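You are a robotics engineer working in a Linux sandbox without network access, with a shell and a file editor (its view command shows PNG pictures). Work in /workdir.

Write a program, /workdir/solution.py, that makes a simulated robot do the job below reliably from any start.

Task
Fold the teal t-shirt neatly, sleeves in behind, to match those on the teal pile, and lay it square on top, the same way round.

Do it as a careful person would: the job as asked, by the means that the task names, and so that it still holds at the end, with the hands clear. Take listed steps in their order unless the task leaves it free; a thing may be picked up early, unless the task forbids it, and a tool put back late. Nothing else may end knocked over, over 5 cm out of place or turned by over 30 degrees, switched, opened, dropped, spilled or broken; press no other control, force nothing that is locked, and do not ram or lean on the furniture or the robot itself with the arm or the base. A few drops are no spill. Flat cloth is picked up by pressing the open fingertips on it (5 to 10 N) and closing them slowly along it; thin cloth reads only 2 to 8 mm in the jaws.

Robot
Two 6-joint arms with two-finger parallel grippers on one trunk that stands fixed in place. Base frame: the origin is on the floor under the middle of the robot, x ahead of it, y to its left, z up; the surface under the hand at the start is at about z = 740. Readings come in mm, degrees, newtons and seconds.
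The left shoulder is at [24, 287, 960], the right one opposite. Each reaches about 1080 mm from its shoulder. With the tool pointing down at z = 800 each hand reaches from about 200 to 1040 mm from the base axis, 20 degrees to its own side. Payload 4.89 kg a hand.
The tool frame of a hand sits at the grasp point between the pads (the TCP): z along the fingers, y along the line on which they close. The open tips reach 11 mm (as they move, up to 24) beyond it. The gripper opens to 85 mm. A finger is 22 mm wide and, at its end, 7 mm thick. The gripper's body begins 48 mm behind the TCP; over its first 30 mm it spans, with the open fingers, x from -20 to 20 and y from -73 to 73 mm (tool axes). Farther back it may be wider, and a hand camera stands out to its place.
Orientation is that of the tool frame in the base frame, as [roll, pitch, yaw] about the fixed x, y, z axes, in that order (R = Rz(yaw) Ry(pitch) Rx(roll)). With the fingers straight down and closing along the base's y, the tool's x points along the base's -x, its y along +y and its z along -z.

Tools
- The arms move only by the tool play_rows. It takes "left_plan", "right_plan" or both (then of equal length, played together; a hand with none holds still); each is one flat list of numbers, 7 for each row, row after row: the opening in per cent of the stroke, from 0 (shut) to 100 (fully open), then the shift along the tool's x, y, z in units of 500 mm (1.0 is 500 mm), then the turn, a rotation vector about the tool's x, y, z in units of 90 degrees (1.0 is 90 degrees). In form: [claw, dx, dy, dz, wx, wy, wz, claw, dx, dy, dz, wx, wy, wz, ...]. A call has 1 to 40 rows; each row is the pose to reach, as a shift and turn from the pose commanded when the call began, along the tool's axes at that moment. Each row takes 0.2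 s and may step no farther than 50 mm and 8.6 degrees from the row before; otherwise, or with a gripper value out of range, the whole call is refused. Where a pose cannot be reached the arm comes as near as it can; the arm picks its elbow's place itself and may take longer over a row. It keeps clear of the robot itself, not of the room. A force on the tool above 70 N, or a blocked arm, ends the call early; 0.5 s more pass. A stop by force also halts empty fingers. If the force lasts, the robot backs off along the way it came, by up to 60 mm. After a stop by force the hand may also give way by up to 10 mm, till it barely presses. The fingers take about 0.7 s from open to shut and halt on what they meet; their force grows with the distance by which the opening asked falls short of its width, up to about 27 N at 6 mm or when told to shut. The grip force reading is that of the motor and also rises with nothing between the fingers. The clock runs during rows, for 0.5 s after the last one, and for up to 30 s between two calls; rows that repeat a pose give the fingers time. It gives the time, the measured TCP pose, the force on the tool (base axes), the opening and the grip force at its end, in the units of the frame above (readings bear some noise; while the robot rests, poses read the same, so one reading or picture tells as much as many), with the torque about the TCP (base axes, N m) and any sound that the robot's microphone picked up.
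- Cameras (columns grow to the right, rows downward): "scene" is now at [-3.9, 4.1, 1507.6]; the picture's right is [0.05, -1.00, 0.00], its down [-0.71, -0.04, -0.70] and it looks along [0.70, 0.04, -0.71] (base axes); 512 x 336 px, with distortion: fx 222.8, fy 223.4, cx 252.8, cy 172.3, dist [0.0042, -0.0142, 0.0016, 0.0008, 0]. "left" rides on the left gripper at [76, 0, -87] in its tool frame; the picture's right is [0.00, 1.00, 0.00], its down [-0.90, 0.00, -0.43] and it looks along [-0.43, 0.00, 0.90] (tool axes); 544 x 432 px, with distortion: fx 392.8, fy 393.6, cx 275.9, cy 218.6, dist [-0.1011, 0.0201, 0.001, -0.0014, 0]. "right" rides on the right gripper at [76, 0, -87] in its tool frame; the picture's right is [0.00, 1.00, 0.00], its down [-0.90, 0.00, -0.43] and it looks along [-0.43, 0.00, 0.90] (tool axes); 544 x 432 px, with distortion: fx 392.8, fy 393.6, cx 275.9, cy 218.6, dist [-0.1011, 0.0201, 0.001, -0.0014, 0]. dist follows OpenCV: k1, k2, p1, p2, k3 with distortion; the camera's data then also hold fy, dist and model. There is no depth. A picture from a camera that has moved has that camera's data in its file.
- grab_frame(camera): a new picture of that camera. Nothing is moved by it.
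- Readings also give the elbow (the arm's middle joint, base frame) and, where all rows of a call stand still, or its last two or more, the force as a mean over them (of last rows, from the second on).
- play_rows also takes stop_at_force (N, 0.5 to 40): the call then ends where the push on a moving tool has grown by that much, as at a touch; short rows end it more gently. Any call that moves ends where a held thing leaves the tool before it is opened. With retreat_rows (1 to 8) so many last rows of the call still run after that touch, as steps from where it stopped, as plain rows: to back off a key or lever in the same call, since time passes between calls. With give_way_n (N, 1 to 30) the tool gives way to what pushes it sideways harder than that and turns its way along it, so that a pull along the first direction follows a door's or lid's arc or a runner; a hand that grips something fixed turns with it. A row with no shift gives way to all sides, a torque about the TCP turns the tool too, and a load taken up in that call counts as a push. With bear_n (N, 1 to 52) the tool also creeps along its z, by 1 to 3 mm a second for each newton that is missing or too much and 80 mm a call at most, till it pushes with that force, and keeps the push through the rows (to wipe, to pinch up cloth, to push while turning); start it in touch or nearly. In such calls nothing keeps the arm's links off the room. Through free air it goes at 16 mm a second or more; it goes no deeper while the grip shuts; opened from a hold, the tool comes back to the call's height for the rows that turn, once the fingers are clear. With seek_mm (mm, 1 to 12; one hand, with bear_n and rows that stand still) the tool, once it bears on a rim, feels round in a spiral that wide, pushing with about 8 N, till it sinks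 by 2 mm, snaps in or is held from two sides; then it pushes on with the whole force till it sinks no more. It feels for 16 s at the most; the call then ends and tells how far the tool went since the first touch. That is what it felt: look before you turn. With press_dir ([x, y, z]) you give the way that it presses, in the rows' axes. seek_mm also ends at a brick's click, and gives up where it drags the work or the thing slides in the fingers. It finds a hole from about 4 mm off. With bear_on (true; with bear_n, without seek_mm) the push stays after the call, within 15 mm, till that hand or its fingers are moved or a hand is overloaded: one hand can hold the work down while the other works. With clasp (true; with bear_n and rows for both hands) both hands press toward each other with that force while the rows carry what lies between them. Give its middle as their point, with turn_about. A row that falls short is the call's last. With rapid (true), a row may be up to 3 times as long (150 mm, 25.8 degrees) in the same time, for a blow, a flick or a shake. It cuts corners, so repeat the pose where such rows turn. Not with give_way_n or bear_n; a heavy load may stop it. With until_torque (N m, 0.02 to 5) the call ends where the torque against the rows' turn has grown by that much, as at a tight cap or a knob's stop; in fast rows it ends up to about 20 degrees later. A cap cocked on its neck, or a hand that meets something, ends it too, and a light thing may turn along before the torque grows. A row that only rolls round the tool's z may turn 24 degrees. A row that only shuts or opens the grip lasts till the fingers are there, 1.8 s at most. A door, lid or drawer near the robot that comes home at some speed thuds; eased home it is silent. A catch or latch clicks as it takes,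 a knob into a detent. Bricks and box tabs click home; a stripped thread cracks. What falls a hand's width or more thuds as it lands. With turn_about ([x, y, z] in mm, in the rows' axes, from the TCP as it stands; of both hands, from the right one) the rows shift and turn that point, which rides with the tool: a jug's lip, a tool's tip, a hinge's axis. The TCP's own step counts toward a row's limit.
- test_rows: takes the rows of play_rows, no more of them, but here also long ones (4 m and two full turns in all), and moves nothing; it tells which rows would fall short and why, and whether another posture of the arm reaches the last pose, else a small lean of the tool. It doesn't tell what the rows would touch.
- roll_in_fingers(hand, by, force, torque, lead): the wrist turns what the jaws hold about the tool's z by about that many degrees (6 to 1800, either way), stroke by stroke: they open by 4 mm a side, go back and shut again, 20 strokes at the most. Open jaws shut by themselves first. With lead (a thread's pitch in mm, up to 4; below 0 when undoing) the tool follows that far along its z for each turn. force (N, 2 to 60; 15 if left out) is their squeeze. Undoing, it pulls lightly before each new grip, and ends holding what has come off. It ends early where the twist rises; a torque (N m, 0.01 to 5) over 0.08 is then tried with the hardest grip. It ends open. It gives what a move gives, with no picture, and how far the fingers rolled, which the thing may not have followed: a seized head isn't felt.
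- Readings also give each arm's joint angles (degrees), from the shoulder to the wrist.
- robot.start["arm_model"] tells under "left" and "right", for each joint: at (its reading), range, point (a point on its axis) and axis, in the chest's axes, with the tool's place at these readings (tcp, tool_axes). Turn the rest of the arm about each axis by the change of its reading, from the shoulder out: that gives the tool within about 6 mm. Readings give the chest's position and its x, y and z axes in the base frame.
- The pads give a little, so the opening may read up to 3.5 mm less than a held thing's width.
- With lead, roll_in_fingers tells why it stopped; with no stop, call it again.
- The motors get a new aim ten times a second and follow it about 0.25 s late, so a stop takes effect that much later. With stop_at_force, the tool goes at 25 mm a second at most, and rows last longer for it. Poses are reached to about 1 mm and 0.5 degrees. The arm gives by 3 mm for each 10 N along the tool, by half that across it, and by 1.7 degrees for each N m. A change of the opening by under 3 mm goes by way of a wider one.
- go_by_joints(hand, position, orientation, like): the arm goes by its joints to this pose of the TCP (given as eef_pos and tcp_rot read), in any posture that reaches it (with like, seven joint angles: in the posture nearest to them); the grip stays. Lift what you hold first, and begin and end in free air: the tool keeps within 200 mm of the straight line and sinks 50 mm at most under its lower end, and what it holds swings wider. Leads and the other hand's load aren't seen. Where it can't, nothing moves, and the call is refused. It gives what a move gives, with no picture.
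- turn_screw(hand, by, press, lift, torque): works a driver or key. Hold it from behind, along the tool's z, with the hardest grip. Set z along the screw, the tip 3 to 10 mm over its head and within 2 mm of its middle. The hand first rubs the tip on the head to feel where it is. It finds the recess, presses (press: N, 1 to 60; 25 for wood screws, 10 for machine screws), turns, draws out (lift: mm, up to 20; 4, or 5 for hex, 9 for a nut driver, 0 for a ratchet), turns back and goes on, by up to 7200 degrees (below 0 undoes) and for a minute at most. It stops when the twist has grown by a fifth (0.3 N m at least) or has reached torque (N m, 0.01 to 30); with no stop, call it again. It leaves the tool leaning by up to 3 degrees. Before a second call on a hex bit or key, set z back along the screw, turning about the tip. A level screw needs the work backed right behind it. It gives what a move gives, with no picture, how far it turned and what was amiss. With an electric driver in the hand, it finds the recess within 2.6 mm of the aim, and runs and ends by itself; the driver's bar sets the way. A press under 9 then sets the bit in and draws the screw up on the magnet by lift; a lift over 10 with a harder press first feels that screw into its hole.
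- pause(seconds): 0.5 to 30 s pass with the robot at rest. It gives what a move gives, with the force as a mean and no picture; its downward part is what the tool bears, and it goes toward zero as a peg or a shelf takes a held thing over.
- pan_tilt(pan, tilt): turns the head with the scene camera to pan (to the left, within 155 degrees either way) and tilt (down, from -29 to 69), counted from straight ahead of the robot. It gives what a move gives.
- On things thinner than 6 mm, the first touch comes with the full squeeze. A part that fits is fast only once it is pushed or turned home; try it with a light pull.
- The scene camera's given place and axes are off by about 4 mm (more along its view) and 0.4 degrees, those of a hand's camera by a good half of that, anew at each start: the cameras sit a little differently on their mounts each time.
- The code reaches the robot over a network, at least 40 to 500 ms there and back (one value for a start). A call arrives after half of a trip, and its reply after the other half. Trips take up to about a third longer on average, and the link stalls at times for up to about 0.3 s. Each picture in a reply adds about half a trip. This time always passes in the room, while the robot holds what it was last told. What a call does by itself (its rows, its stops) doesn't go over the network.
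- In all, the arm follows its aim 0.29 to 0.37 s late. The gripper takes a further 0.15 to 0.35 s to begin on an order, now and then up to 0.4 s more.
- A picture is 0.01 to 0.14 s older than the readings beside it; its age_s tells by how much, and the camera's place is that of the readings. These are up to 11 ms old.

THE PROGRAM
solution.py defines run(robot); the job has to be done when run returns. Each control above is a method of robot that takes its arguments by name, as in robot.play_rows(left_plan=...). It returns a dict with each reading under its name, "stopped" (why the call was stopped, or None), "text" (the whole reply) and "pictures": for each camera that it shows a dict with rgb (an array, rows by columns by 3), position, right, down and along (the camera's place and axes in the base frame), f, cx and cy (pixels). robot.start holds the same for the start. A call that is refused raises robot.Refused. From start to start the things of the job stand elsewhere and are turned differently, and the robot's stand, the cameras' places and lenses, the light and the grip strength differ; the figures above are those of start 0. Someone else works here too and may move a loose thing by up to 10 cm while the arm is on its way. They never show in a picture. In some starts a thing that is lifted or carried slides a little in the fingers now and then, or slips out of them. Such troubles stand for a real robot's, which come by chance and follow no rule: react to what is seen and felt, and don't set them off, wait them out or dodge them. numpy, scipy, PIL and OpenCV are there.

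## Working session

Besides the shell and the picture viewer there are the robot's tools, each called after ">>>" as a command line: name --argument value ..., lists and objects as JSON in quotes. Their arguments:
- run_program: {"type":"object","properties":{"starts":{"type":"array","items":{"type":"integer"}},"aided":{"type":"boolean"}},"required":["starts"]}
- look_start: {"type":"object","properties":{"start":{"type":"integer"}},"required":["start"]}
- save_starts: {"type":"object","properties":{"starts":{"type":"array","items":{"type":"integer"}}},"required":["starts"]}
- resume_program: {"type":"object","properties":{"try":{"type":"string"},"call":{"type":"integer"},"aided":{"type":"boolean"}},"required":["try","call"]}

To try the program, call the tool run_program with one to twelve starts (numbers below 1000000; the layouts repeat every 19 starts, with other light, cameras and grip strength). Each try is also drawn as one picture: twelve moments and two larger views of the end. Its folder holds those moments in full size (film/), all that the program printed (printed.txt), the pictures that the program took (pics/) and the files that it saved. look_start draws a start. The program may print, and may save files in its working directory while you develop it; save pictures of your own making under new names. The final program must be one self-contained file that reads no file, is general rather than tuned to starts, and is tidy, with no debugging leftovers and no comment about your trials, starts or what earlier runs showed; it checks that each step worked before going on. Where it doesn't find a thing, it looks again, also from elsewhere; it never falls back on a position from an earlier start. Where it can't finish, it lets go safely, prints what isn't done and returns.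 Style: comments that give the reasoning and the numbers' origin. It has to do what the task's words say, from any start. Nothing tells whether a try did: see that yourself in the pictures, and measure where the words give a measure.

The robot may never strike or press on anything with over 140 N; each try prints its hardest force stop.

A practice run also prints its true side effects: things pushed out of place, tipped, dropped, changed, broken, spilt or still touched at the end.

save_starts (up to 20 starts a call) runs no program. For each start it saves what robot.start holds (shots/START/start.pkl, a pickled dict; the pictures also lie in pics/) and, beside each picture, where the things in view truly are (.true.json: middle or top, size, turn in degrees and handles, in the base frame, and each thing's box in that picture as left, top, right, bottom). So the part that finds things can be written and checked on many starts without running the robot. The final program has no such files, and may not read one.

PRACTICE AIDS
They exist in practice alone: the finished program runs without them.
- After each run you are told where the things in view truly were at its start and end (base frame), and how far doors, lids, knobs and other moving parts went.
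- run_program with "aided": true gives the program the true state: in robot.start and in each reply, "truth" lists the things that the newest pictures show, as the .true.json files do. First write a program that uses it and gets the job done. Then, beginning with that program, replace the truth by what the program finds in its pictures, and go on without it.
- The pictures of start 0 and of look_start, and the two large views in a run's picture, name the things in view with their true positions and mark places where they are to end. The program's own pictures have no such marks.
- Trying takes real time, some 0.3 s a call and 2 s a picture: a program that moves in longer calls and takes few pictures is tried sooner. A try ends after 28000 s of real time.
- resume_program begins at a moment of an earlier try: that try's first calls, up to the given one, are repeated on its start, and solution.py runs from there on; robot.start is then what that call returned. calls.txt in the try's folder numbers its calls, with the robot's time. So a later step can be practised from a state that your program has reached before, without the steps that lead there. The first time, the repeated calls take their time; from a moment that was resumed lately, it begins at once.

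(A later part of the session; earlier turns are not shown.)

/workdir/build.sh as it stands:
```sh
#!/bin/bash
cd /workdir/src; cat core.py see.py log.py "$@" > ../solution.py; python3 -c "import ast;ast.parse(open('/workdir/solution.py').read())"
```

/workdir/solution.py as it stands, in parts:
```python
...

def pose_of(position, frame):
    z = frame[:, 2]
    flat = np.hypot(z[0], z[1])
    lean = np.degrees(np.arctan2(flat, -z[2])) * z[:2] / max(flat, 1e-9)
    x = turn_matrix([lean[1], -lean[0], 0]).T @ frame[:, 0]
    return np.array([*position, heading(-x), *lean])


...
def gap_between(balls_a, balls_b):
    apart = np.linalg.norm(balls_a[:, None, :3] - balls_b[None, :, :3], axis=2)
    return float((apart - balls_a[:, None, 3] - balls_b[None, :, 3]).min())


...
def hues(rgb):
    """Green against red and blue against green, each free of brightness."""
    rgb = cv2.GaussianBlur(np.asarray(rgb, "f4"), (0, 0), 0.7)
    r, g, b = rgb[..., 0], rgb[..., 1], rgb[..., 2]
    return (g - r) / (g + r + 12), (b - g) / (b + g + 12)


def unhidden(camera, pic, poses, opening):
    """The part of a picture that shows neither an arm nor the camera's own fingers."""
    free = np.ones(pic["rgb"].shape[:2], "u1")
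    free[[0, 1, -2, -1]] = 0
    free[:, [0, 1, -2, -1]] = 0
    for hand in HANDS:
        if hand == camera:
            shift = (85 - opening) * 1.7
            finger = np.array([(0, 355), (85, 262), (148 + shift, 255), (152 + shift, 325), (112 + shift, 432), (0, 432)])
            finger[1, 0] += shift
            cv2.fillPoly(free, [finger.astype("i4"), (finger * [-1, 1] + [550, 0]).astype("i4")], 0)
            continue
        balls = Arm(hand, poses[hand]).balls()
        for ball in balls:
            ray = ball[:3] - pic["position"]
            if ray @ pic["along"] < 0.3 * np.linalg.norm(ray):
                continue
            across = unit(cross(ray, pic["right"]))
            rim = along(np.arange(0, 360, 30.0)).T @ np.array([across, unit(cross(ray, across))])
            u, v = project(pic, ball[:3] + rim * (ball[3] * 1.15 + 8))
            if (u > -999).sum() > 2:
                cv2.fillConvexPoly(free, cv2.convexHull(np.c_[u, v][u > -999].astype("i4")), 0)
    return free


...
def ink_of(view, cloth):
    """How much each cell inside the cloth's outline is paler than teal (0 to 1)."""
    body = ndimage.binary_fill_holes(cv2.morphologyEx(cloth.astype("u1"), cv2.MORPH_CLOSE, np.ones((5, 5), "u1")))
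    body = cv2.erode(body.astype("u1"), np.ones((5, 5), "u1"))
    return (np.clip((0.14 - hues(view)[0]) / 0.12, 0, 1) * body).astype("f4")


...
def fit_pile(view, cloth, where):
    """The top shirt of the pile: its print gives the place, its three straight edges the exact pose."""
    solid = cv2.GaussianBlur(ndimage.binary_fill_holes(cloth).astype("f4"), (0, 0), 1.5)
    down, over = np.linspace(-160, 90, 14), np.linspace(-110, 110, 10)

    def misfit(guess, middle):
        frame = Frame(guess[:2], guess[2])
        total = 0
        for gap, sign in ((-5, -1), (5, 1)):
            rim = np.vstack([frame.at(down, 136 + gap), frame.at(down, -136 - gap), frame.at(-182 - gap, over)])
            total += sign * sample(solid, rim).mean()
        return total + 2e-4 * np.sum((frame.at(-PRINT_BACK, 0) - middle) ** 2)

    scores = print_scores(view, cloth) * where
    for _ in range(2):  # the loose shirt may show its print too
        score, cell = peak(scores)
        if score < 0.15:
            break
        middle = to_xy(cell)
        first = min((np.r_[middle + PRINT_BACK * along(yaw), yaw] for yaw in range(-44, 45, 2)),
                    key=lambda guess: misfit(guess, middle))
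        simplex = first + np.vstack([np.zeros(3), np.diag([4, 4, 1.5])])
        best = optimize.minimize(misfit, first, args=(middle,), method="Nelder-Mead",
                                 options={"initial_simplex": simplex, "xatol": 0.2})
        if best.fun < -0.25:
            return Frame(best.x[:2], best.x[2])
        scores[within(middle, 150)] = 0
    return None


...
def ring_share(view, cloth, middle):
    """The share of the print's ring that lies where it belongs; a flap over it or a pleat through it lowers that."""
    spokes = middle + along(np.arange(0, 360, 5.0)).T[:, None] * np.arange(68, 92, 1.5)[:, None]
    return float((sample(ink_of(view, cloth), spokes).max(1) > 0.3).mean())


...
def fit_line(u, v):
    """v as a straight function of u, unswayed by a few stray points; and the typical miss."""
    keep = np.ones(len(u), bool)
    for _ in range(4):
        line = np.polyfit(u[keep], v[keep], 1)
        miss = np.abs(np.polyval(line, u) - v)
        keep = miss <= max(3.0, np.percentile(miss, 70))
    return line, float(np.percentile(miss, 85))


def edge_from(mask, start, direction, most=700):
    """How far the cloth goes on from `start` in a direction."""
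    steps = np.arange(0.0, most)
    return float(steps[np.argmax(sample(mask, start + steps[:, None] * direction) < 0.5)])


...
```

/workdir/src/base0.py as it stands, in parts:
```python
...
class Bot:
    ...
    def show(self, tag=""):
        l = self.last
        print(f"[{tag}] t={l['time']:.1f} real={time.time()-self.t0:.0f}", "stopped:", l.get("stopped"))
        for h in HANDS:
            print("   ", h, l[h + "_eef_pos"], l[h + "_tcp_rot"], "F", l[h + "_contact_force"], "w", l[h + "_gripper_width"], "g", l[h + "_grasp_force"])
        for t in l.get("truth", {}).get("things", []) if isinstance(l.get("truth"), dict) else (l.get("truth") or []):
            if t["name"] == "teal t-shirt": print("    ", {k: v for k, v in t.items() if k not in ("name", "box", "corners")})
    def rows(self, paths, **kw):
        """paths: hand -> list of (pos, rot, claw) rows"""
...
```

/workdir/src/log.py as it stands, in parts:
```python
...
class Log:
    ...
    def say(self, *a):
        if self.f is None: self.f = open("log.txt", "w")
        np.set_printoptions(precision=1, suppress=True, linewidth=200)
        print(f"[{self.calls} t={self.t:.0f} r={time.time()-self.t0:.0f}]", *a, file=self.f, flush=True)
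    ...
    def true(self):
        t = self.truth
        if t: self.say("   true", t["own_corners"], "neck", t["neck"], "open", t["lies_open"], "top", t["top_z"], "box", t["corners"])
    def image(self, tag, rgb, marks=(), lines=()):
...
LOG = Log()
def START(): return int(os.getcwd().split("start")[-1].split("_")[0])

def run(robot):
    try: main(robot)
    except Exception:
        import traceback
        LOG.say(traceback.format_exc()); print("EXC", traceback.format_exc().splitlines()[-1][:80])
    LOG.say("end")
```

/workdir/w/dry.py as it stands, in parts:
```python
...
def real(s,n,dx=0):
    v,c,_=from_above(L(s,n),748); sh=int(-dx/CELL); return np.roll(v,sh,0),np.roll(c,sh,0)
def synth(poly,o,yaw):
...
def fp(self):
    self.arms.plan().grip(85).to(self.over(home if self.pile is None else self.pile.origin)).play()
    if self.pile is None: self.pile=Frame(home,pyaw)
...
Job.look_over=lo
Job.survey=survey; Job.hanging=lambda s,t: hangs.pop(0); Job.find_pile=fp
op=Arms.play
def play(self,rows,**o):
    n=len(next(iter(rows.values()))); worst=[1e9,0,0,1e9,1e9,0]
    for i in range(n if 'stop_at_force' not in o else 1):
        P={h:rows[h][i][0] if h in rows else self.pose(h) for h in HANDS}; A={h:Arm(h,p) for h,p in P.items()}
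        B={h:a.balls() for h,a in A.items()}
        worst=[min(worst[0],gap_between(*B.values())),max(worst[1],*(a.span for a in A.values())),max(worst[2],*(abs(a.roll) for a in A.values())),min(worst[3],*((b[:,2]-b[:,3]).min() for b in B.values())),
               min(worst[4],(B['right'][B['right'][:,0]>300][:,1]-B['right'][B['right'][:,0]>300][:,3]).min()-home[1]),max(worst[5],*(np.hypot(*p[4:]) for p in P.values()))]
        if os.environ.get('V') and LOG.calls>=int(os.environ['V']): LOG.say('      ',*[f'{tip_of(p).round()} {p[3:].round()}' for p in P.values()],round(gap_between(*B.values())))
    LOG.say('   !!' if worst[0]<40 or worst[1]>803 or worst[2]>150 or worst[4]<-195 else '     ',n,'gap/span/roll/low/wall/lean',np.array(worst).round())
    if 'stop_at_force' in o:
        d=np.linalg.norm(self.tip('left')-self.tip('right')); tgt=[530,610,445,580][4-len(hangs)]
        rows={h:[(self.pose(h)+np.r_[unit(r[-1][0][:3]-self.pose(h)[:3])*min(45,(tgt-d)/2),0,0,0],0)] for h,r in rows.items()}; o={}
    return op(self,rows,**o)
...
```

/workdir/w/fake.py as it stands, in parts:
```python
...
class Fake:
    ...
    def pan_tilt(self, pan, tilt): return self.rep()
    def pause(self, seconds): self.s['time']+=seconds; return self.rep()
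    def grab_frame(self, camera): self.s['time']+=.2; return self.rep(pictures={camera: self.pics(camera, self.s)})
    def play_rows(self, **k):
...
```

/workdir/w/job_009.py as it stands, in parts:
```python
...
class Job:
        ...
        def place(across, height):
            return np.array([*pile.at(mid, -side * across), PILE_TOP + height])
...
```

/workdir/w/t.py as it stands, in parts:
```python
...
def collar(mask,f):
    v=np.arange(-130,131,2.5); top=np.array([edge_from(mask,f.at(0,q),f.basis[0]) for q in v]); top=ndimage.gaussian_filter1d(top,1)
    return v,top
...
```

View /workdir/w/a.png

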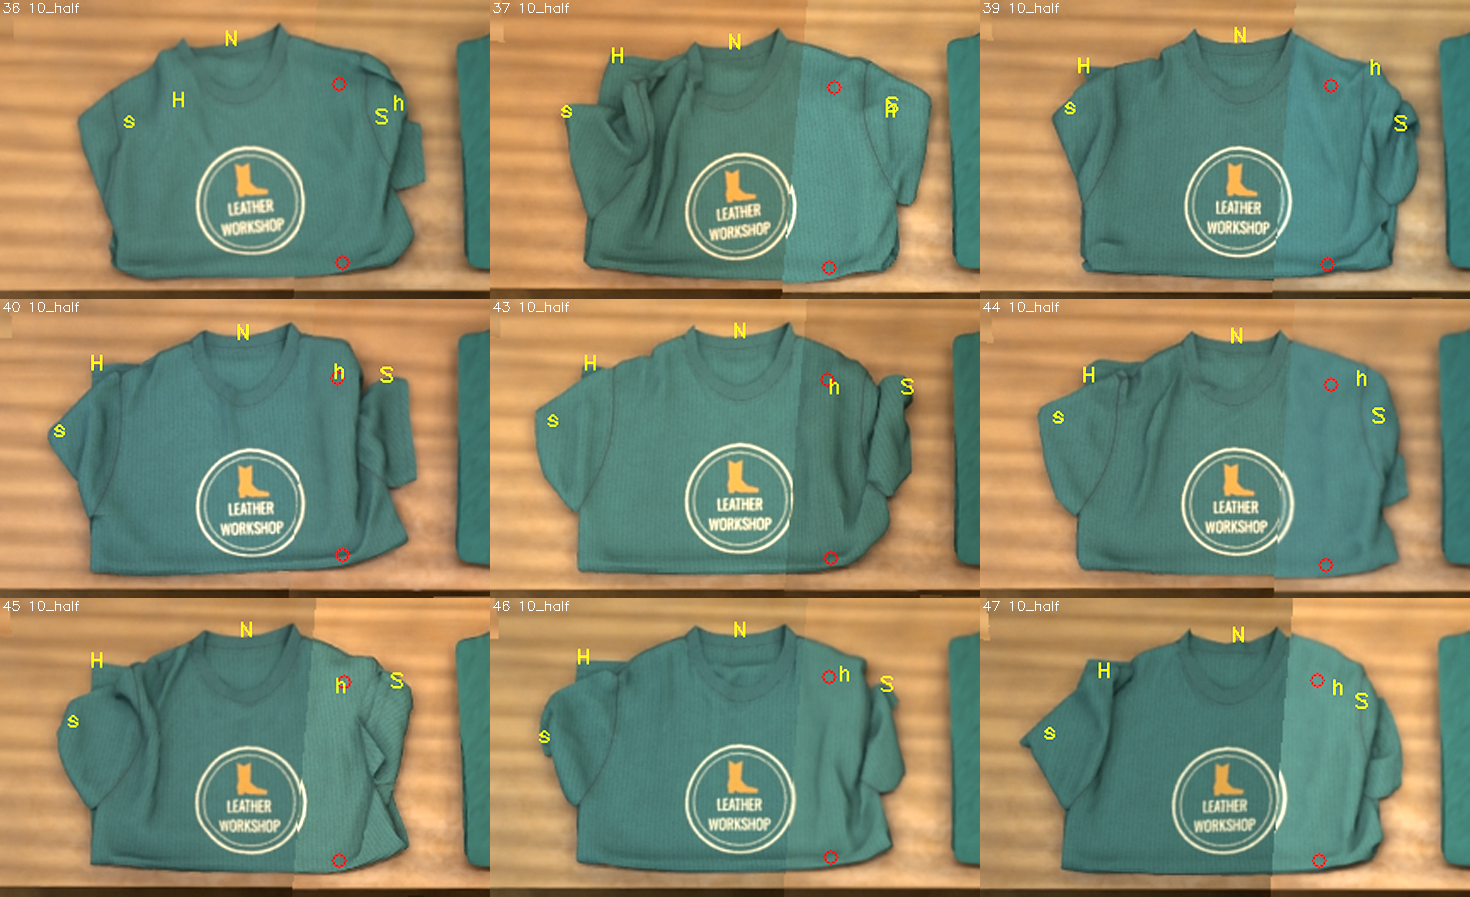

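```bash
cd /workdir && mkdir -p old && cp src/*.py old/ && cat > src/core.py <<'EOF'
"""Fold the loose teal t-shirt like those on the pile and lay it on top.

1. Open it out: lift it by two far-apart places and lay it down again until both hem corners show. Hung by
   those it falls flat; then it is taken by one side and laid print up, across the table.
2. Fold it in half: pinch the fold line, lift, and draw it down so that the hem half ends behind the chest.
3. Slide the pile in front of the robot, since the left arm cannot reach it where it lies.
4. Fold the right side behind while laying the shirt on the pile, then tuck the left side under.
5. Push the pile back to its place.

Every fold is made by pinching the fold line at both ends: cloth springs open where no hand forces the crease.
Units are mm, degrees, newtons and seconds, in the base frame.
"""
import itertools

import cv2
import numpy as np
from scipy import ndimage, optimize
from scipy.spatial.transform import Rotation as Rot

HANDS = ("left", "right")
SIDE = {"left": 1.0, "right": -1.0}
OTHER = {"left": "right", "right": "left"}

TABLE = 740.0        # height of the table top
EDGE = 585.0         # x of its near edge
PILE_TOP = 779.0     # two folded shirts of 20 mm each
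PILE_SIDE = 143.0    # half the pile's width
PILE_END = 186.0     # half its length
PRINT_BACK = 68.0    # the print's middle lies this far from the pile's middle, away from the collar
HEM_DROP = 416.0     # from the print's middle to the hem; the collar is 238 the other way, the body 465 wide
HEM_FOLD = 103.0     # the first fold, below the print: it gives the pile's 345 length and keeps the hem hidden
SIDE_FOLD = 134.0    # the side folds, beside the print: with their bulge they give the pile's width

HIGH = 1360.0        # tips this high keep a hanging shirt off the table
BENCH = 220.0        # y of the halved shirt: clear of STATION, its right fold line in the right arm's reach
STATION = np.array([795.0, -222.0])  # both hands reach both sides of a pile that lies here
PATIENCE = 620.0     # seconds after which nothing new is begun; one go at the whole job takes about 230


class Setback(Exception):
    """A step did not work; the job looks again and goes on from what it sees."""


def unit(v):
    v = np.asarray(v, float)
    return v / np.linalg.norm(v)


def heading(v):
    return float(np.degrees(np.arctan2(v[1], v[0])))


def along(deg):
    return np.array([np.cos(np.radians(deg)), np.sin(np.radians(deg))])


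def wrap(deg, period=360.0):
    return (deg + period / 2) % period - period / 2


def cross(a, b):
    return np.array([a[1] * b[2] - a[2] * b[1], a[2] * b[0] - a[0] * b[2], a[0] * b[1] - a[1] * b[0]])


class Frame:
    """A place and a heading on the table: u points to the collar, v to the left of that."""

    def __init__(self, origin, yaw):
        self.origin, self.yaw = np.asarray(origin, float), float(yaw)
        self.basis = np.array([along(yaw), along(yaw + 90)])

    def at(self, u, v):
        return self.origin + np.stack(np.broadcast_arrays(u, v), -1) @ self.basis

    def of(self, points):
        return (np.asarray(points) - self.origin) @ self.basis.T


# ---------------------------------------------------------------- arm geometry
# A pose is [x, y, z, yaw, lean_x, lean_y]: the TCP, the turn about the vertical (at 0 the fingers close along y),
# and how far the fingers lean from straight down toward +x and +y. Such poses can be interpolated directly.
SPAN = 798.0  # upper arm and forearm (425 + 392), less a margin that keeps the elbow bent
TIP = 20.0    # held cloth leaves the fingers about this far beyond the TCP


def turn_matrix(degrees):
    return cv2.Rodrigues(np.radians(np.asarray(degrees, float)))[0]


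def axes(pose):
    """The tool's x, y and z, as columns."""
    return turn_matrix([pose[5], -pose[4], 0]) @ turn_matrix([0, 0, pose[3]]) * [-1, 1, -1]


def pose_of(position, frame):
    z = frame[:, 2]
    flat = np.hypot(z[0], z[1])
    lean = np.degrees(np.arctan2(flat, -z[2])) * z[:2] / max(flat, 1e-9)
    x = turn_matrix([lean[1], -lean[0], 0]).T @ frame[:, 0]
    return np.array([*position, heading(-x), *lean])


def turn_between(a, b):
    """The rotation vector (radians, in a's axes) that takes frame a to frame b."""
    return Rot.from_matrix(a.T @ b).as_rotvec()


def base(hand):
    """Where the arm's first two axes meet."""
    return np.array([60.0, 420.0 * SIDE[hand], 960.0])


def bearing(hand, point):
    return heading(np.asarray(point[:2]) - base(hand)[:2])


class Arm:
    """Where an arm's joints are when its tool is at a pose; the lengths are those of the robot's arm_model."""

    def __init__(self, hand, pose):
        frame = axes(pose)
        self.x, self.z = frame[:, 0], frame[:, 2]
        self.tcp, self.root = np.asarray(pose[:3], float), base(hand)
        self.centre = self.tcp - 242 * self.z
        rel = self.centre - self.root
        pan = np.arctan2(rel[1], rel[0]) + SIDE[hand] * np.arcsin(min(1.0, 134.5 / np.hypot(rel[0], rel[1])))
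        self.pan = np.degrees(pan)
        self.ahead = np.array([np.cos(pan), np.sin(pan), 0])
        normal = np.array([-np.sin(pan), np.cos(pan), 0])
        self.inward = -SIDE[hand] * normal
        self.link = unit(cross(self.z, normal))
        self.wrist = self.centre - 100 * self.link - 134.5 * self.inward
        self.span = np.linalg.norm(self.wrist - self.root)
        self.roll = np.degrees(np.arctan2(self.x @ cross(self.z, self.link), -self.x @ self.link))

    def balls(self):
        """Balls (x, y, z, radius) that cover the arm, the gripper and its camera."""
        rel, side, z, tcp = self.wrist - self.root, self.inward, self.z, self.tcp
        rise = np.arctan2(rel[2], rel @ self.ahead)
        rise += np.arccos(np.clip((self.span ** 2 + 425 ** 2 - 392 ** 2) / (2 * 425 * self.span), -1, 1))
        elbow = self.root + 425 * (np.cos(rise) * self.ahead + [0, 0, np.sin(rise)])
        bend = self.wrist + 134.5 * side
        links = [(self.root + 138 * side, elbow + 138 * side, 58), (elbow, elbow + 138 * side, 62),
                 (elbow, self.wrist, 45), (self.wrist - 15 * side, bend, 44),
                 (bend - 15 * self.link, self.centre, 44), (self.centre - 15 * z, tcp - 95 * z, 44),
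                 (tcp - 60 * z, tcp - 50 * z, 48), (tcp - 20 * z, tcp, 18),
                 (tcp - 95 * z, tcp + 76 * self.x - 87 * z, 20)]
        return np.vstack([np.linspace([*a, r], [*b, r], 2 + int(np.linalg.norm(b - a) // 35)) for a, b, r in links])


def gap_of(poses):
    """The least distance between the two arms."""
    a, b = (Arm(hand, poses[hand]).balls() for hand in HANDS)
    return float((np.linalg.norm(a[:, None, :3] - b[None, :, :3], axis=2) - a[:, None, 3] - b[None, :, 3]).min())


def tip_of(pose):
    return np.asarray(pose[:3], float) + TIP * axes(pose)[:, 2]


def backed(pose, by):
    """The pose drawn back along its fingers."""
    out = np.array(pose, float)
    out[:3] -= by * axes(pose)[:, 2]
    return out


def shifted(pose, shift):
    return pose + [shift[0], shift[1], 0, 0, 0, 0]


def carry_pose(hand, tip, yaw, least=0.0, skew=0.0):
    """The pose with the fingertips at this point, leaning outward no more than the reach asks for; or None."""
    out = along(bearing(hand, tip) - SIDE[hand] * skew)
    spans = []
    for lean in np.arange(least, 97.0, 3.0):
        pose = backed([*tip, yaw, *(lean * out)], TIP)
        spans.append((Arm(hand, pose).span, pose))
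        if spans[-1][0] <= SPAN - 12:
            return pose
    span, pose = min(spans, key=lambda s: s[0])
    return pose if span <= SPAN else None


def nearest_pose(hand, tip, yaw):
    """The same, but drawn in toward the arm's base where the point is out of reach."""
    inward = np.array([*-along(bearing(hand, tip)), 0])
    for back in np.arange(0.0, 600.0, 8.0):
        pose = carry_pose(hand, np.asarray(tip) + back * inward, yaw)
        if pose is not None:
            return pose
    raise Setback("a place is out of reach")


def tip_depth(opening):
    """How far the tips reach beyond the TCP at this opening: 11 mm open, 24 mm shut."""
    return 24.0 - 13.0 * (opening / 85.0) ** 2.3


def pinch_poses(hand, xy, closing, opening, floor=TABLE, slack=90, turn=0.0, steeper=False):
    """(cost, pose) with both tips on the floor at xy, closing within `slack` of the heading `closing`; best first.

    The hand leans only across its closing line, so that both tips touch, and its wrist keeps room for a later
    `turn`. With `steeper`, larger leans than the reach needs are offered too, to make way for the other arm.
    """
    found, depth = [], tip_depth(opening)
    for off in sorted(np.arange(-slack, slack + 1, 10), key=abs):
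        first = bearing(hand, xy) + wrap(closing + off - 90 - bearing(hand, xy), 180)
        out = along(first)
        for yaw in (first, first - 180 * np.sign(first - bearing(hand, xy))):
            # Leaning with the camera underneath, the camera nears the table beyond 40 degrees.
            for lean in np.arange(0.0, 41.0 if yaw == first else 61.0, 4.0):
                s, c = np.sin(np.radians(lean)), np.cos(np.radians(lean))
                # A leaning finger stands on its corner, 11 mm from its middle.
                pose = np.array([*(np.asarray(xy) - out * (depth * s - 11 * c * min(1, lean / 12))),
                                 floor + depth * c + 11 * s, yaw, *(lean * out)])
                arm = Arm(hand, pose)
                if arm.span <= SPAN and abs(arm.roll) < 160:
                    later = abs(arm.roll + turn)
                    found.append((abs(off) + 0.6 * lean + 0.15 * later + 2 * max(0, later - 115), pose))
                    if not steeper or lean >= 28:
                        break
        if found and abs(off) > min(cost for cost, _ in found) + 20:
            break
    return sorted(found, key=lambda f: f[0])


# ---------------------------------------------------------------- motion
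class Arms:
    """The robot's latest readings, and its moves and pictures in this program's terms."""

    def __init__(self, robot):
        self.robot = robot
        self.now = dict(robot.start)
        self.opening = dict.fromkeys(HANDS, 85.0)  # as last ordered
        self.blue = {}                             # each camera's colour cast on teal

    def note(self, reply):
        self.now.update(reply)
        LOG.reply(reply)
        return reply

    def pose(self, hand):
        rotation = Rot.from_euler("xyz", self.now[hand + "_tcp_rot"], degrees=True)
        pose = pose_of(self.now[hand + "_eef_pos"], rotation.as_matrix())
        # The yaw is counted as the wrist is really wound, so that a turn never goes the wrong way round.
        arm = Arm(hand, pose)
        about = arm.pan + arm.roll
        pose[3] = about + wrap(pose[3] - about)
        return pose

    def tip(self, hand):
        return tip_of(self.pose(hand))

    def width(self, hand):
        return float(self.now[hand + "_gripper_width"])

    def grip_force(self, hand):
        return float(self.now[hand + "_grasp_force"])

    def holds(self, hand):
        """Cloth reads 2 to 8 mm in shut jaws, nothing reads about 0."""
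        return self.opening[hand] == 0 and self.width(hand) >= 0.7

    def plan(self, hands=HANDS):
        return Plan(self, hands)

    def play(self, rows, **options):
        """Play rows (hand -> list of (pose, opening)), in equal calls of 32 rows at most."""
        count = len(next(iter(rows.values())))
        size = int(np.ceil(count / np.ceil(count / 32)))
        for first in range(0, count, size):
            plans = {}
            for hand, path in rows.items():
                here = self.pose(hand)
                frame = axes(here)
                plan = []
                for pose, opening in path[first:first + size]:
                    plan += [min(opening / 0.85, 100.0), *((pose[:3] - here[:3]) @ frame / 500),
                             *(turn_between(frame, axes(pose)) / (np.pi / 2))]
                    self.opening[hand] = opening
                plans[hand + "_plan"] = [float(v) for v in plan]
            try:
                reply = self.note(self.robot.play_rows(**plans, **options))
            except self.robot.Refused as why:
                self.note(self.robot.pause(seconds=0.5))
                raise Setback("a move was refused: %s" % why)
            if reply["stopped"]:
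                break
        return reply

    def picture(self, camera):
        """A new picture, with the masks "free" (no arm in the way) and "teal"."""
        pic = dict(self.note(self.robot.grab_frame(camera=camera))["pictures"][camera])
        pic["rgb"] = np.ascontiguousarray(pic["rgb"], "u1")
        pic["free"] = unhidden(camera, pic, {h: self.pose(h) for h in HANDS}, self.now.get(camera + "_gripper_width"))
        # Teal is greener than red, unlike wood, floor and wall, and less blue than the arms' caps.
        green, blue = hues(pic["rgb"])
        sure = (green > 0.13) & (pic["free"] > 0)
        if camera not in self.blue and sure.sum() > 500:
            self.blue[camera] = float(np.median(blue[sure]))
        pic["teal"] = (green > 0.05) & (blue < self.blue.get(camera, 0.0) + 0.045)
        return pic


class Plan:
    """Rows for one or both hands, put together leg by leg and then played."""

    def __init__(self, arms, hands):
        self.arms = arms
        self.at = {h: arms.pose(h) for h in hands}
        self.opening = {h: arms.opening[h] for h in hands}
        self.rows = {h: [] for h in hands}

    def wait(self, rows):
        for hand in self.rows:
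            self.rows[hand] += [(self.at[hand], self.opening[hand])] * rows
        return self

    def grip(self, opening, hands=HANDS):
        """The opening for the rows that follow."""
        self.opening.update({h: opening for h in hands if h in self.rows})
        return self

    def to(self, *stations, step=46.0, ease=0):
        """Pass stations (hand -> pose) together; `ease` rows at each end gather and lose speed.

        A row goes `step` mm or 8 degrees at most, a little under the robot's limits.
        """
        ways = {}
        for hand, pose in self.at.items():
            way = [pose]
            for station in stations:
                way.append(np.asarray(station.get(hand, way[-1]), float))
            ways[hand] = np.array(way)
        cost = np.full(len(stations), 1e-6)
        for way in ways.values():
            for k in range(len(stations)):
                frames = [axes(p) for p in np.linspace(way[k], way[k + 1], 7)]
                spin = 6 * max(np.degrees(np.linalg.norm(turn_between(a, b))) for a, b in zip(frames, frames[1:]))
                cost[k] = max(cost[k], np.linalg.norm(way[k + 1, :3] - way[k, :3]) / step, spin / 8.0)
        marks = np.r_[0, np.cumsum(cost)]
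        count = int(np.ceil(marks[-1])) + ease
        speed = np.minimum(1, np.minimum(np.arange(1, count + 1), np.arange(count, 0, -1)) / (ease + 1))
        times = np.cumsum(speed) * marks[-1] / speed.sum()
        for hand, way in ways.items():
            poses = np.array([np.interp(times, marks, way[:, i]) for i in range(6)]).T
            for pose in poses:  # between two stations at full stretch the line may leave the reach
                arm = Arm(hand, pose)
                pose[:3] -= max(0.0, arm.span - SPAN - 8) * unit(arm.wrist - arm.root)
            self.rows[hand] += [(p, self.opening[hand]) for p in poses]
            self.at[hand] = poses[-1]
        return self

    def back(self, by, **how):
        return self.to({h: backed(p, by) for h, p in self.at.items()}, **how)

    def play(self, **options):
        """Play the rows. Unless force guides the move, it has to arrive."""
        reply = self.arms.play(self.rows, **options)
        if options:
            return
        if reply["stopped"]:
            raise Setback("a move was stopped: " + reply["stopped"][:120])
        for hand, pose in self.at.items():
            if np.linalg.norm(self.arms.pose(hand)[:3] - pose[:3]) > 25:
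                LOG.say("SHORT", hand, pose, self.arms.pose(hand), [l for l in reply["text"].split("\n") if "reach" in l or "short" in l])
                raise Setback("the %s hand fell short" % hand)


class Hold:
    """Both hands holding the cloth on one line, which is moved and turned as a whole.

    The line's heading runs from the right hand to the left one: 90 faces the robot.
    """

    def __init__(self, arms):
        left, right = arms.tip("left"), arms.tip("right")
        self.mid = (left + right) / 2
        self.half = np.linalg.norm((left - right)[:2]) / 2
        self.line = heading(left - right)
        self.yaw = {h: arms.pose(h)[3] for h in HANDS}

    def tips(self, mid, line):
        return {h: np.asarray(mid, float) + [*(SIDE[h] * self.half * along(line)), 0] for h in HANDS}

    def turned(self, hand, tip, line):
        """A hand turns with the line, as far as its wrist allows."""
        out = bearing(hand, tip)
        return float(np.clip(self.yaw[hand] + wrap(line - self.line), out - 135, out + 135))

    def farthest(self, x, y, z):
        """The largest x, up to the given one, that both hands reach."""
        while x > 600 and any(carry_pose(h, t, self.turned(h, t, 90)) is None
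                              for h, t in self.tips([x, y, z], 90).items()):
            x -= 8
        return x

    def at(self, mid, line=90.0):
        """Both poses; where the arms come close, they lean until 50 mm lie between them."""
        tips = self.tips(mid, line)
        yaw = {h: self.turned(h, t, line) for h, t in tips.items()}
        best = {h: nearest_pose(h, t, yaw[h]) for h, t in tips.items()}
        inner, gap = min(HANDS, key=lambda h: tips[h][0]), gap_of(best)
        for least, skew in sorted(itertools.product((0, 12, 24, 36), repeat=2), key=sum)[1:]:
            if gap > 50:
                break
            poses = {h: carry_pose(h, t, yaw[h], least * (h == inner), skew) for h, t in tips.items()}
            poses = {h: best[h] if p is None else p for h, p in poses.items()}
            if gap_of(poses) > gap:
                best, gap = poses, gap_of(poses)
        return best

    def way(self, start, end, count=4, lines=(90.0, 90.0)):
        start, end = np.asarray(start, float), np.asarray(end, float)
        return [self.at(start + t * (end - start), lines[0] + t * wrap(lines[1] - lines[0]))
                for t in np.linspace(0, 1, count + 1)[1:]]
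EOF
cat > src/see.py <<'EOF'


# ---------------------------------------------------------------- top views
# Pictures are projected onto a level plane and read as a map of the table, 2.5 mm to the cell.
CELL = 2.5
MAP_X, MAP_Y = (450.0, 1350.0), (-850.0, 1000.0)
GRID = np.stack(np.meshgrid(np.arange(MAP_X[1], MAP_X[0], -CELL), np.arange(MAP_Y[1], MAP_Y[0], -CELL),
                            indexing="ij"), -1)


def to_xy(col_row):
    col_row = np.asarray(col_row, float)
    return np.stack([MAP_X[1] - CELL * col_row[..., 1], MAP_Y[1] - CELL * col_row[..., 0]], -1)


def to_cell(xy):
    xy = np.asarray(xy, float)
    return np.stack([(MAP_Y[1] - xy[..., 1]) / CELL, (MAP_X[1] - xy[..., 0]) / CELL], -1)


def within(point, radius):
    return np.linalg.norm(GRID - point, axis=-1) < radius


def sample(image, points):
    cells = to_cell(points)
    return ndimage.map_coordinates(np.asarray(image, "f4"), [cells[..., 1], cells[..., 0]], order=1)


def project(pic, points):
    """Columns and rows of points in a picture; -999 for those far out of view."""
    rel = np.asarray(points, float) - pic["position"]
    depth = rel @ np.asarray(pic["along"])
    safe = np.maximum(depth, 1.0)
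    x, y = rel @ np.asarray(pic["right"]) / safe, rel @ np.asarray(pic["down"]) / safe
    k1, k2, p1, p2, k3 = pic.get("dist", np.zeros(5))
    r2 = x * x + y * y
    gain = 1 + r2 * (k1 + r2 * (k2 + r2 * k3))
    u = pic["cx"] + pic["f"] * (x * gain + 2 * p1 * x * y + p2 * (r2 + 2 * x * x))
    v = pic["cy"] + pic.get("fy", pic["f"]) * (y * gain + p1 * (r2 + 2 * y * y) + 2 * p2 * x * y)
    behind = (depth <= 1) | (r2 > 2.5)
    return np.where(behind, -999, u).astype("f4"), np.where(behind, -999, v).astype("f4")


def hues(rgb):
    """Green against red and blue against green, each free of brightness."""
    rgb = cv2.GaussianBlur(np.asarray(rgb, "f4"), (0, 0), 0.7)
    r, g, b = rgb[..., 0], rgb[..., 1], rgb[..., 2]
    return (g - r) / (g + r + 12), (b - g) / (b + g + 12)


def unhidden(camera, pic, poses, opening):
    """The part of a picture that shows neither an arm nor the camera's own fingers."""
    free = np.zeros(pic["rgb"].shape[:2], "u1")
    free[2:-2, 2:-2] = 1
    for hand in HANDS:
        if hand == camera:
            shift = (85 - opening) * 1.7  # pixels that each finger comes in as the jaws close
            finger = np.array([(0, 355), (85 + shift, 262), (148 + shift, 255), (152 + shift, 325),
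                               (112 + shift, 432), (0, 432)])
            cv2.fillPoly(free, [finger.astype("i4"), (finger * [-1, 1] + [550, 0]).astype("i4")], 0)
            continue
        for ball in Arm(hand, poses[hand]).balls():
            ray = ball[:3] - pic["position"]
            if ray @ pic["along"] < 0.3 * np.linalg.norm(ray):
                continue
            across = unit(cross(ray, pic["right"]))
            rim = along(np.arange(0, 360, 30.0)).T @ np.array([across, unit(cross(ray, across))])
            u, v = project(pic, ball[:3] + rim * (ball[3] * 1.15 + 8))
            if (u > -999).sum() > 2:
                cv2.fillConvexPoly(free, cv2.convexHull(np.c_[u, v][u > -999].astype("i4")), 0)
    return free


def from_above(pics, height):
    """One top view of the plane at this height, and its teal cells; each cell comes from the nearest, steepest view."""
    points = np.dstack([GRID, np.full(GRID.shape[:2], height)]).astype("f4")
    view, best = np.zeros((*GRID.shape[:2], 3), "u1"), np.zeros(GRID.shape[:2])
    cloth = np.zeros(GRID.shape[:2], bool)
    for pic in pics:
        u, v = project(pic, points)
        rel = pic["position"] - points
        worth = pic["f"] * rel[..., 2] / np.sum(rel ** 2, -1) * cv2.remap(pic["free"], u, v, cv2.INTER_NEAREST)
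        better = worth > best
        view[better] = cv2.remap(pic["rgb"], u, v, cv2.INTER_LINEAR)[better]
        cloth[better] = cv2.remap(pic["teal"] * np.uint8(255), u, v, cv2.INTER_LINEAR)[better] > 127
        best[better] = worth[better]
    return view, cloth


def blobs(mask, least_area):
    """The mask's connected parts with their holes filled, largest first."""
    mask = cv2.morphologyEx(mask.astype("u1"), cv2.MORPH_OPEN, np.ones((3, 3), "u1"))
    mask = ndimage.binary_fill_holes(cv2.morphologyEx(mask, cv2.MORPH_CLOSE, np.ones((3, 3), "u1")))
    labels, count = ndimage.label(mask)
    found = [labels == k for k in range(1, count + 1) if (labels == k).sum() * CELL ** 2 > least_area]
    return sorted(found, key=lambda m: -m.sum())


def outline(mask):
    contours = cv2.findContours(mask.astype("u1"), cv2.RETR_EXTERNAL, cv2.CHAIN_APPROX_NONE)[0]
    return to_xy(max(contours, key=cv2.contourArea)[:, 0])


def edge_from(mask, start, direction):
    """How far the cloth goes on from `start` in a direction."""
    steps = np.arange(0.0, 700.0)
    return float(steps[np.argmax(sample(mask, start + steps[:, None] * direction) < 0.5)])


def fit_line(u, v):
    """v as a straight function of u, unswayed by a few stray points; and the typical miss."""
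    keep = np.ones(len(u), bool)
    for _ in range(4):
        line = np.polyfit(u[keep], v[keep], 1)
        miss = np.abs(np.polyval(line, u) - v)
        keep = miss <= max(3.0, np.percentile(miss, 70))
    return line, float(np.percentile(miss, 85))


# ---------------------------------------------------------------- the print and the pile
# The chest print is a pale double ring, 68 to 84 mm in radius. It tells front from back and marks the chest's middle.
PRINT_SEEN = 0.15  # a whole ring scores 0.3 or more, plain cloth about 0


def ink_of(view, cloth):
    """How much each cell inside the cloth's outline is paler than teal (0 to 1)."""
    body = ndimage.binary_fill_holes(cv2.morphologyEx(cloth.astype("u1"), cv2.MORPH_CLOSE, np.ones((5, 5), "u1")))
    body = cv2.erode(body.astype("u1"), np.ones((5, 5), "u1"))
    return (np.clip((0.14 - hues(view)[0]) / 0.12, 0, 1) * body).astype("f4")


def print_scores(view, cloth, cell=CELL):
    """For each cell, the ink on a ring round it less the ink just outside that ring."""
    radius = cell * np.hypot(*np.mgrid[-45:46, -45:46])
    ring, beyond = (radius >= 68) & (radius <= 84), (radius >= 92) & (radius <= 106)
    kernel = (ring / ring.sum() - beyond / beyond.sum()).astype("f4")
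    return cv2.filter2D(ink_of(view, cloth), -1, kernel, borderType=cv2.BORDER_CONSTANT)


def find_print(view, cloth, where=True):
    """The print's middle, or None."""
    scores = print_scores(view, cloth) * where
    row, col = np.unravel_index(np.argmax(scores), scores.shape)
    if scores[row, col] < PRINT_SEEN:
        return None
    weight = np.maximum(scores - 0.75 * scores[row, col], 0) * within(GRID[row, col], 20)
    return (GRID * weight[..., None]).sum((0, 1)) / weight.sum()


def ring_share(view, cloth, middle):
    """The share of the print's ring that lies where it belongs; a flap over it or a pleat through it lowers that."""
    spokes = middle + along(np.arange(0, 360, 5.0)).T[:, None] * np.arange(68, 92, 1.5)[:, None]
    return float((sample(ink_of(view, cloth), spokes).max(1) > 0.3).mean())


def fit_pile(view, cloth, where):
    """The frame of the pile's top shirt, or None: its print gives the place, its three straight edges the pose."""
    solid = cv2.GaussianBlur(ndimage.binary_fill_holes(cloth).astype("f4"), (0, 0), 1.5)
    down, over = np.linspace(-160, 90, 14), np.linspace(-110, 110, 10)

    def misfit(guess, middle):
        """About -0.8 with teal just inside the edges and none just outside; their rounding hides the last few mm."""
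        frame, total = Frame(guess[:2], guess[2]), 0.0
        for gap in (-5, 5):
            side, end = PILE_SIDE - 7 + gap, PILE_END - 4 + gap
            rim = np.vstack([frame.at(down, side), frame.at(down, -side), frame.at(-end, over)])
            total += np.sign(gap) * sample(solid, rim).mean()
        return total + 2e-4 * np.sum((frame.at(-PRINT_BACK, 0) - middle) ** 2)

    for _ in range(2):  # the loose shirt may show its print too
        middle = find_print(view, cloth, where)
        if middle is None:
            break
        first = min((np.r_[middle + PRINT_BACK * along(yaw), yaw] for yaw in range(-44, 45, 2)),
                    key=lambda guess: misfit(guess, middle))
        simplex = first + np.vstack([np.zeros(3), np.diag([4, 4, 1.5])])
        best = optimize.minimize(misfit, first, args=(middle,), method="Nelder-Mead",
                                 options={"initial_simplex": simplex, "xatol": 0.2})
        if best.fun < -0.25:
            return Frame(best.x[:2], best.x[2])
        where = where & ~within(middle, 150)
    return None


# ---------------------------------------------------------------- the loose shirt's shape
def near_any(point, others):
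    return any(np.linalg.norm(point - other) < 80 for other in others)


def straight_edge(way, sense):
    """The straight edge with which a stretch of outline begins, and the turn at its end (positive: a corner)."""
    far, last = np.linalg.norm(way - way[0], axis=1), 1
    for end in range(20, len(way) // 2, 3):
        chord = unit(way[end] - way[0])
        if np.abs((way[:end] - way[0]) @ [-chord[1], chord[0]]).max() > 14 + 0.03 * far[end]:
            break
        last = end if far[end] > far[last] else last
    beyond = way[(last + 40) % len(way)] - way[last]
    return {"length": far[last], "end": way[last], "bend": sense * wrap(heading(beyond) - heading(way[last] - way[0]))}


def corners(mask):
    """The outline's sharp outward corners. Those between the longest straight edges, the hem's, come first."""
    rim = outline(mask)
    poly = cv2.approxPolyDP(rim.astype("f4")[:, None], 13.0, True)[:, 0].astype(float)
    if np.sum(poly[:, 0] * np.roll(poly[:, 1], -1) - poly[:, 1] * np.roll(poly[:, 0], -1)) < 0:
        rim = rim[::-1]
    found = []
    for point in poly:
        ring = np.roll(rim, -np.argmin(np.linalg.norm(rim - point, axis=1)), axis=0)
        ways = {-1: np.roll(ring[::-1], 1, axis=0), 1: ring}
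        legs = [heading(way[np.argmax(np.linalg.norm(way - point, axis=1) > 80)] - point) for way in ways.values()]
        angle = (legs[0] - legs[1]) % 360
        if 28 < angle < 118:
            edges = [straight_edge(way, sense) for sense, way in ways.items()]
            found.append({"at": point, "angle": angle, "edges": edges, "run": min(e["length"] for e in edges)})
    return sorted(found, key=lambda c: -c["run"])


def hem_pair(mask, held):
    """Both hem corners, or None: a straight edge about as long as the hem (465), between two outward turns.

    A corner that was just held lies drawn out to a point, and the hem beside it may be gathered.
    """
    for corner in corners(mask):
        for edge in corner["edges"]:
            square = corner["angle"] > 70 and edge["bend"] > 55
            if near_any(corner["at"], held):
                fits = corner["angle"] < 70 and edge["bend"] > 30 and edge["length"] > 400
            elif near_any(edge["end"], held):
                fits = square and edge["length"] > 365
            else:
                fits = square and edge["length"] > 400 and corner["run"] > 200
            if fits and edge["length"] < 500:
                return corner["at"], edge["end"]
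    return None


def tip_near(mask, point):
    """A place inside the cloth's tip next to this point, deep enough for both fingers; and the way that it points."""
    cells = GRID[mask]
    near = cells[np.linalg.norm(cells - point, axis=1) < 90]
    out = unit(point - near.mean(0))
    reach = near @ out
    return near[reach > reach.max() - 8].mean(0) - 17 * out, out


def flat_shape(view, mask):
    """If the shirt lies open, print up and collar to the right: a frame at the print along its sides. Else None."""
    middle, cells = find_print(view, mask), GRID[mask]
    if middle is None:
        return None
    # Most of the cloth lies on the hem's side of the print.
    frame = Frame(middle, max(np.arange(0, 360, 3), key=lambda a: ((middle - cells[::7]) @ along(a)).clip(100).mean()))
    for _ in range(3):
        hem = np.median([edge_from(mask, frame.at(0, v), -frame.basis[0]) for v in (-90, 0, 90)])
        if hem < HEM_DROP - 85:
            return None
        u = np.linspace(45 - hem, -110, 16)
        sides = [fit_line(u, np.array([s * edge_from(mask, frame.at(q, 0), s * frame.basis[1]) for q in u]))[0]
                 for s in (1, -1)]
        frame = Frame(middle, frame.yaw + np.degrees(np.arctan((sides[0][0] + sides[1][0]) / 2)))
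    length = hem + np.percentile(frame.of(cells)[:, 0], 99.8)
    left, right = (np.polyval(side, -250) for side in sides)
    LOG.say("shape", frame.origin, *np.round([frame.yaw, length, hem, left, right]))
    # The outer parts may be turned under or hang over the table's edge: they end up behind anyway.
    whole = 570 < length < 730 and 330 < left - right < 500 and min(left, -right) > 110
    return frame if whole and abs(wrap(frame.yaw + 90)) < 25 else None


def halved_shape(view, mask):
    """If the shirt lies neatly halved, collar away: a frame at the print, and the distances to fold and collar."""
    middle = find_print(view, mask)
    if middle is None:
        return None
    frame, v = Frame(middle, 0), np.linspace(-160, 160, 17)
    for _ in range(2):
        (slope, fold), rough = fit_line(v, np.array([edge_from(mask, frame.at(0, q), -frame.basis[0]) for q in v]))
        frame = Frame(middle, frame.yaw + np.degrees(np.arctan(slope)))
    top = np.median([edge_from(mask, frame.at(0, q), frame.basis[0]) for q in np.linspace(-75, 75, 7)])
    width = sum(edge_from(mask, frame.at(-70, 0), s * frame.basis[1]) for s in (1, -1))
    LOG.say("half", frame.origin, *np.round([frame.yaw, fold, top, rough, width]))
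    neat = abs(frame.yaw) < 15 and abs(fold - HEM_FOLD) < 24 and 205 < top < 275 and rough < 15 and width > 340
    return (frame, fold, top) if neat else None
EOF
cat > src/job.py <<'EOF'


# ---------------------------------------------------------------- the job
def look_poses(y):
    """Both hand cameras side by side over the table round this y, the arms clear of each other."""
    return {"left": nearest_pose("left", [670, max(y + 190, 60), 1240], 0),
            "right": nearest_pose("right", [650, min(y - 190, -20), 1240], 0)}


def over(xy):
    """The right hand's camera, which looks ahead of its fingers, over this place."""
    return {"left": nearest_pose("left", [670, 240, 1240], 0),
            "right": nearest_pose("right", [xy[0] - 130, xy[1] + 20, 1240], 0)}


def aside(hand):
    return {hand: nearest_pose(hand, [520, 480 * SIDE[hand], 1150], 0)}


class Job:
    def __init__(self, robot):
        self.arms = Arms(robot)
        self.view = None       # the latest top view
        self.held = []         # where the hands last let go of the cloth
        self.pile = None       # the pile's frame as it lies now
        self.home = None       # where the pile belongs, while it is away from there
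        self.covered = False   # whether the shirt may lie on the pile
        self.k = START()  # LOG

    def time_left(self):
        return PATIENCE - self.arms.now["time"]

    # ------------------------------------------------------------ looking
    def survey(self, cameras=("left", "right", "scene"), height=TABLE + 8):
        """The loose shirt's cells in a new top view, or None."""
        pics = [self.arms.picture(camera) for camera in cameras]
        self.view, cloth = from_above(pics, height)
        LOG.keep("look", pics); LOG.true()
        # Seen at table height the pile's top looks a little larger; beyond it, to the right, is the wall.
        u, v = np.moveaxis(self.pile.of(GRID), -1, 0)
        cloth &= (GRID[..., 0] > EDGE - 15) & ~((np.abs(u) < PILE_END + 50) & (v < PILE_SIDE + 15))
        found = blobs(cloth, 25000)  # half of what the shirt covers as a heap
        return found[0] if found else None

    def find_shirt(self, height=TABLE + 8):
        """Look from where the hands are, and from other places along the table if the shirt does not show."""
        for y in (None, -60, 200, 500):
            if y is not None:
                self.arms.plan().to(look_poses(y)).play()
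            mask = self.survey(height=height)
            if mask is not None:
                return mask
        raise Setback("the shirt is not in view")

    def look_over(self, xy, height):
        """The teal cells of the right camera's top view of a place."""
        self.arms.plan().grip(85).to(over(xy)).play()
        pic = self.arms.picture("right")
        LOG.keep("over", [pic]); LOG.true()
        self.view, cloth = from_above([pic], height)
        return cloth

    def find_pile(self):
        """Look where the bare pile was last seen, else search from the table's right end."""
        first = np.array([820.0, -480.0]) if self.pile is None else self.pile.origin
        for shift in ((0, 0), (0, 90), (-70, 30), (70, 30), (0, 260)):
            cloth = self.look_over(first + shift, PILE_TOP)
            pile = fit_pile(self.view, cloth, within(first + shift, 350))
            LOG.say("pile", pile and (pile.origin, round(pile.yaw, 1)))
            if pile:
                self.pile = pile
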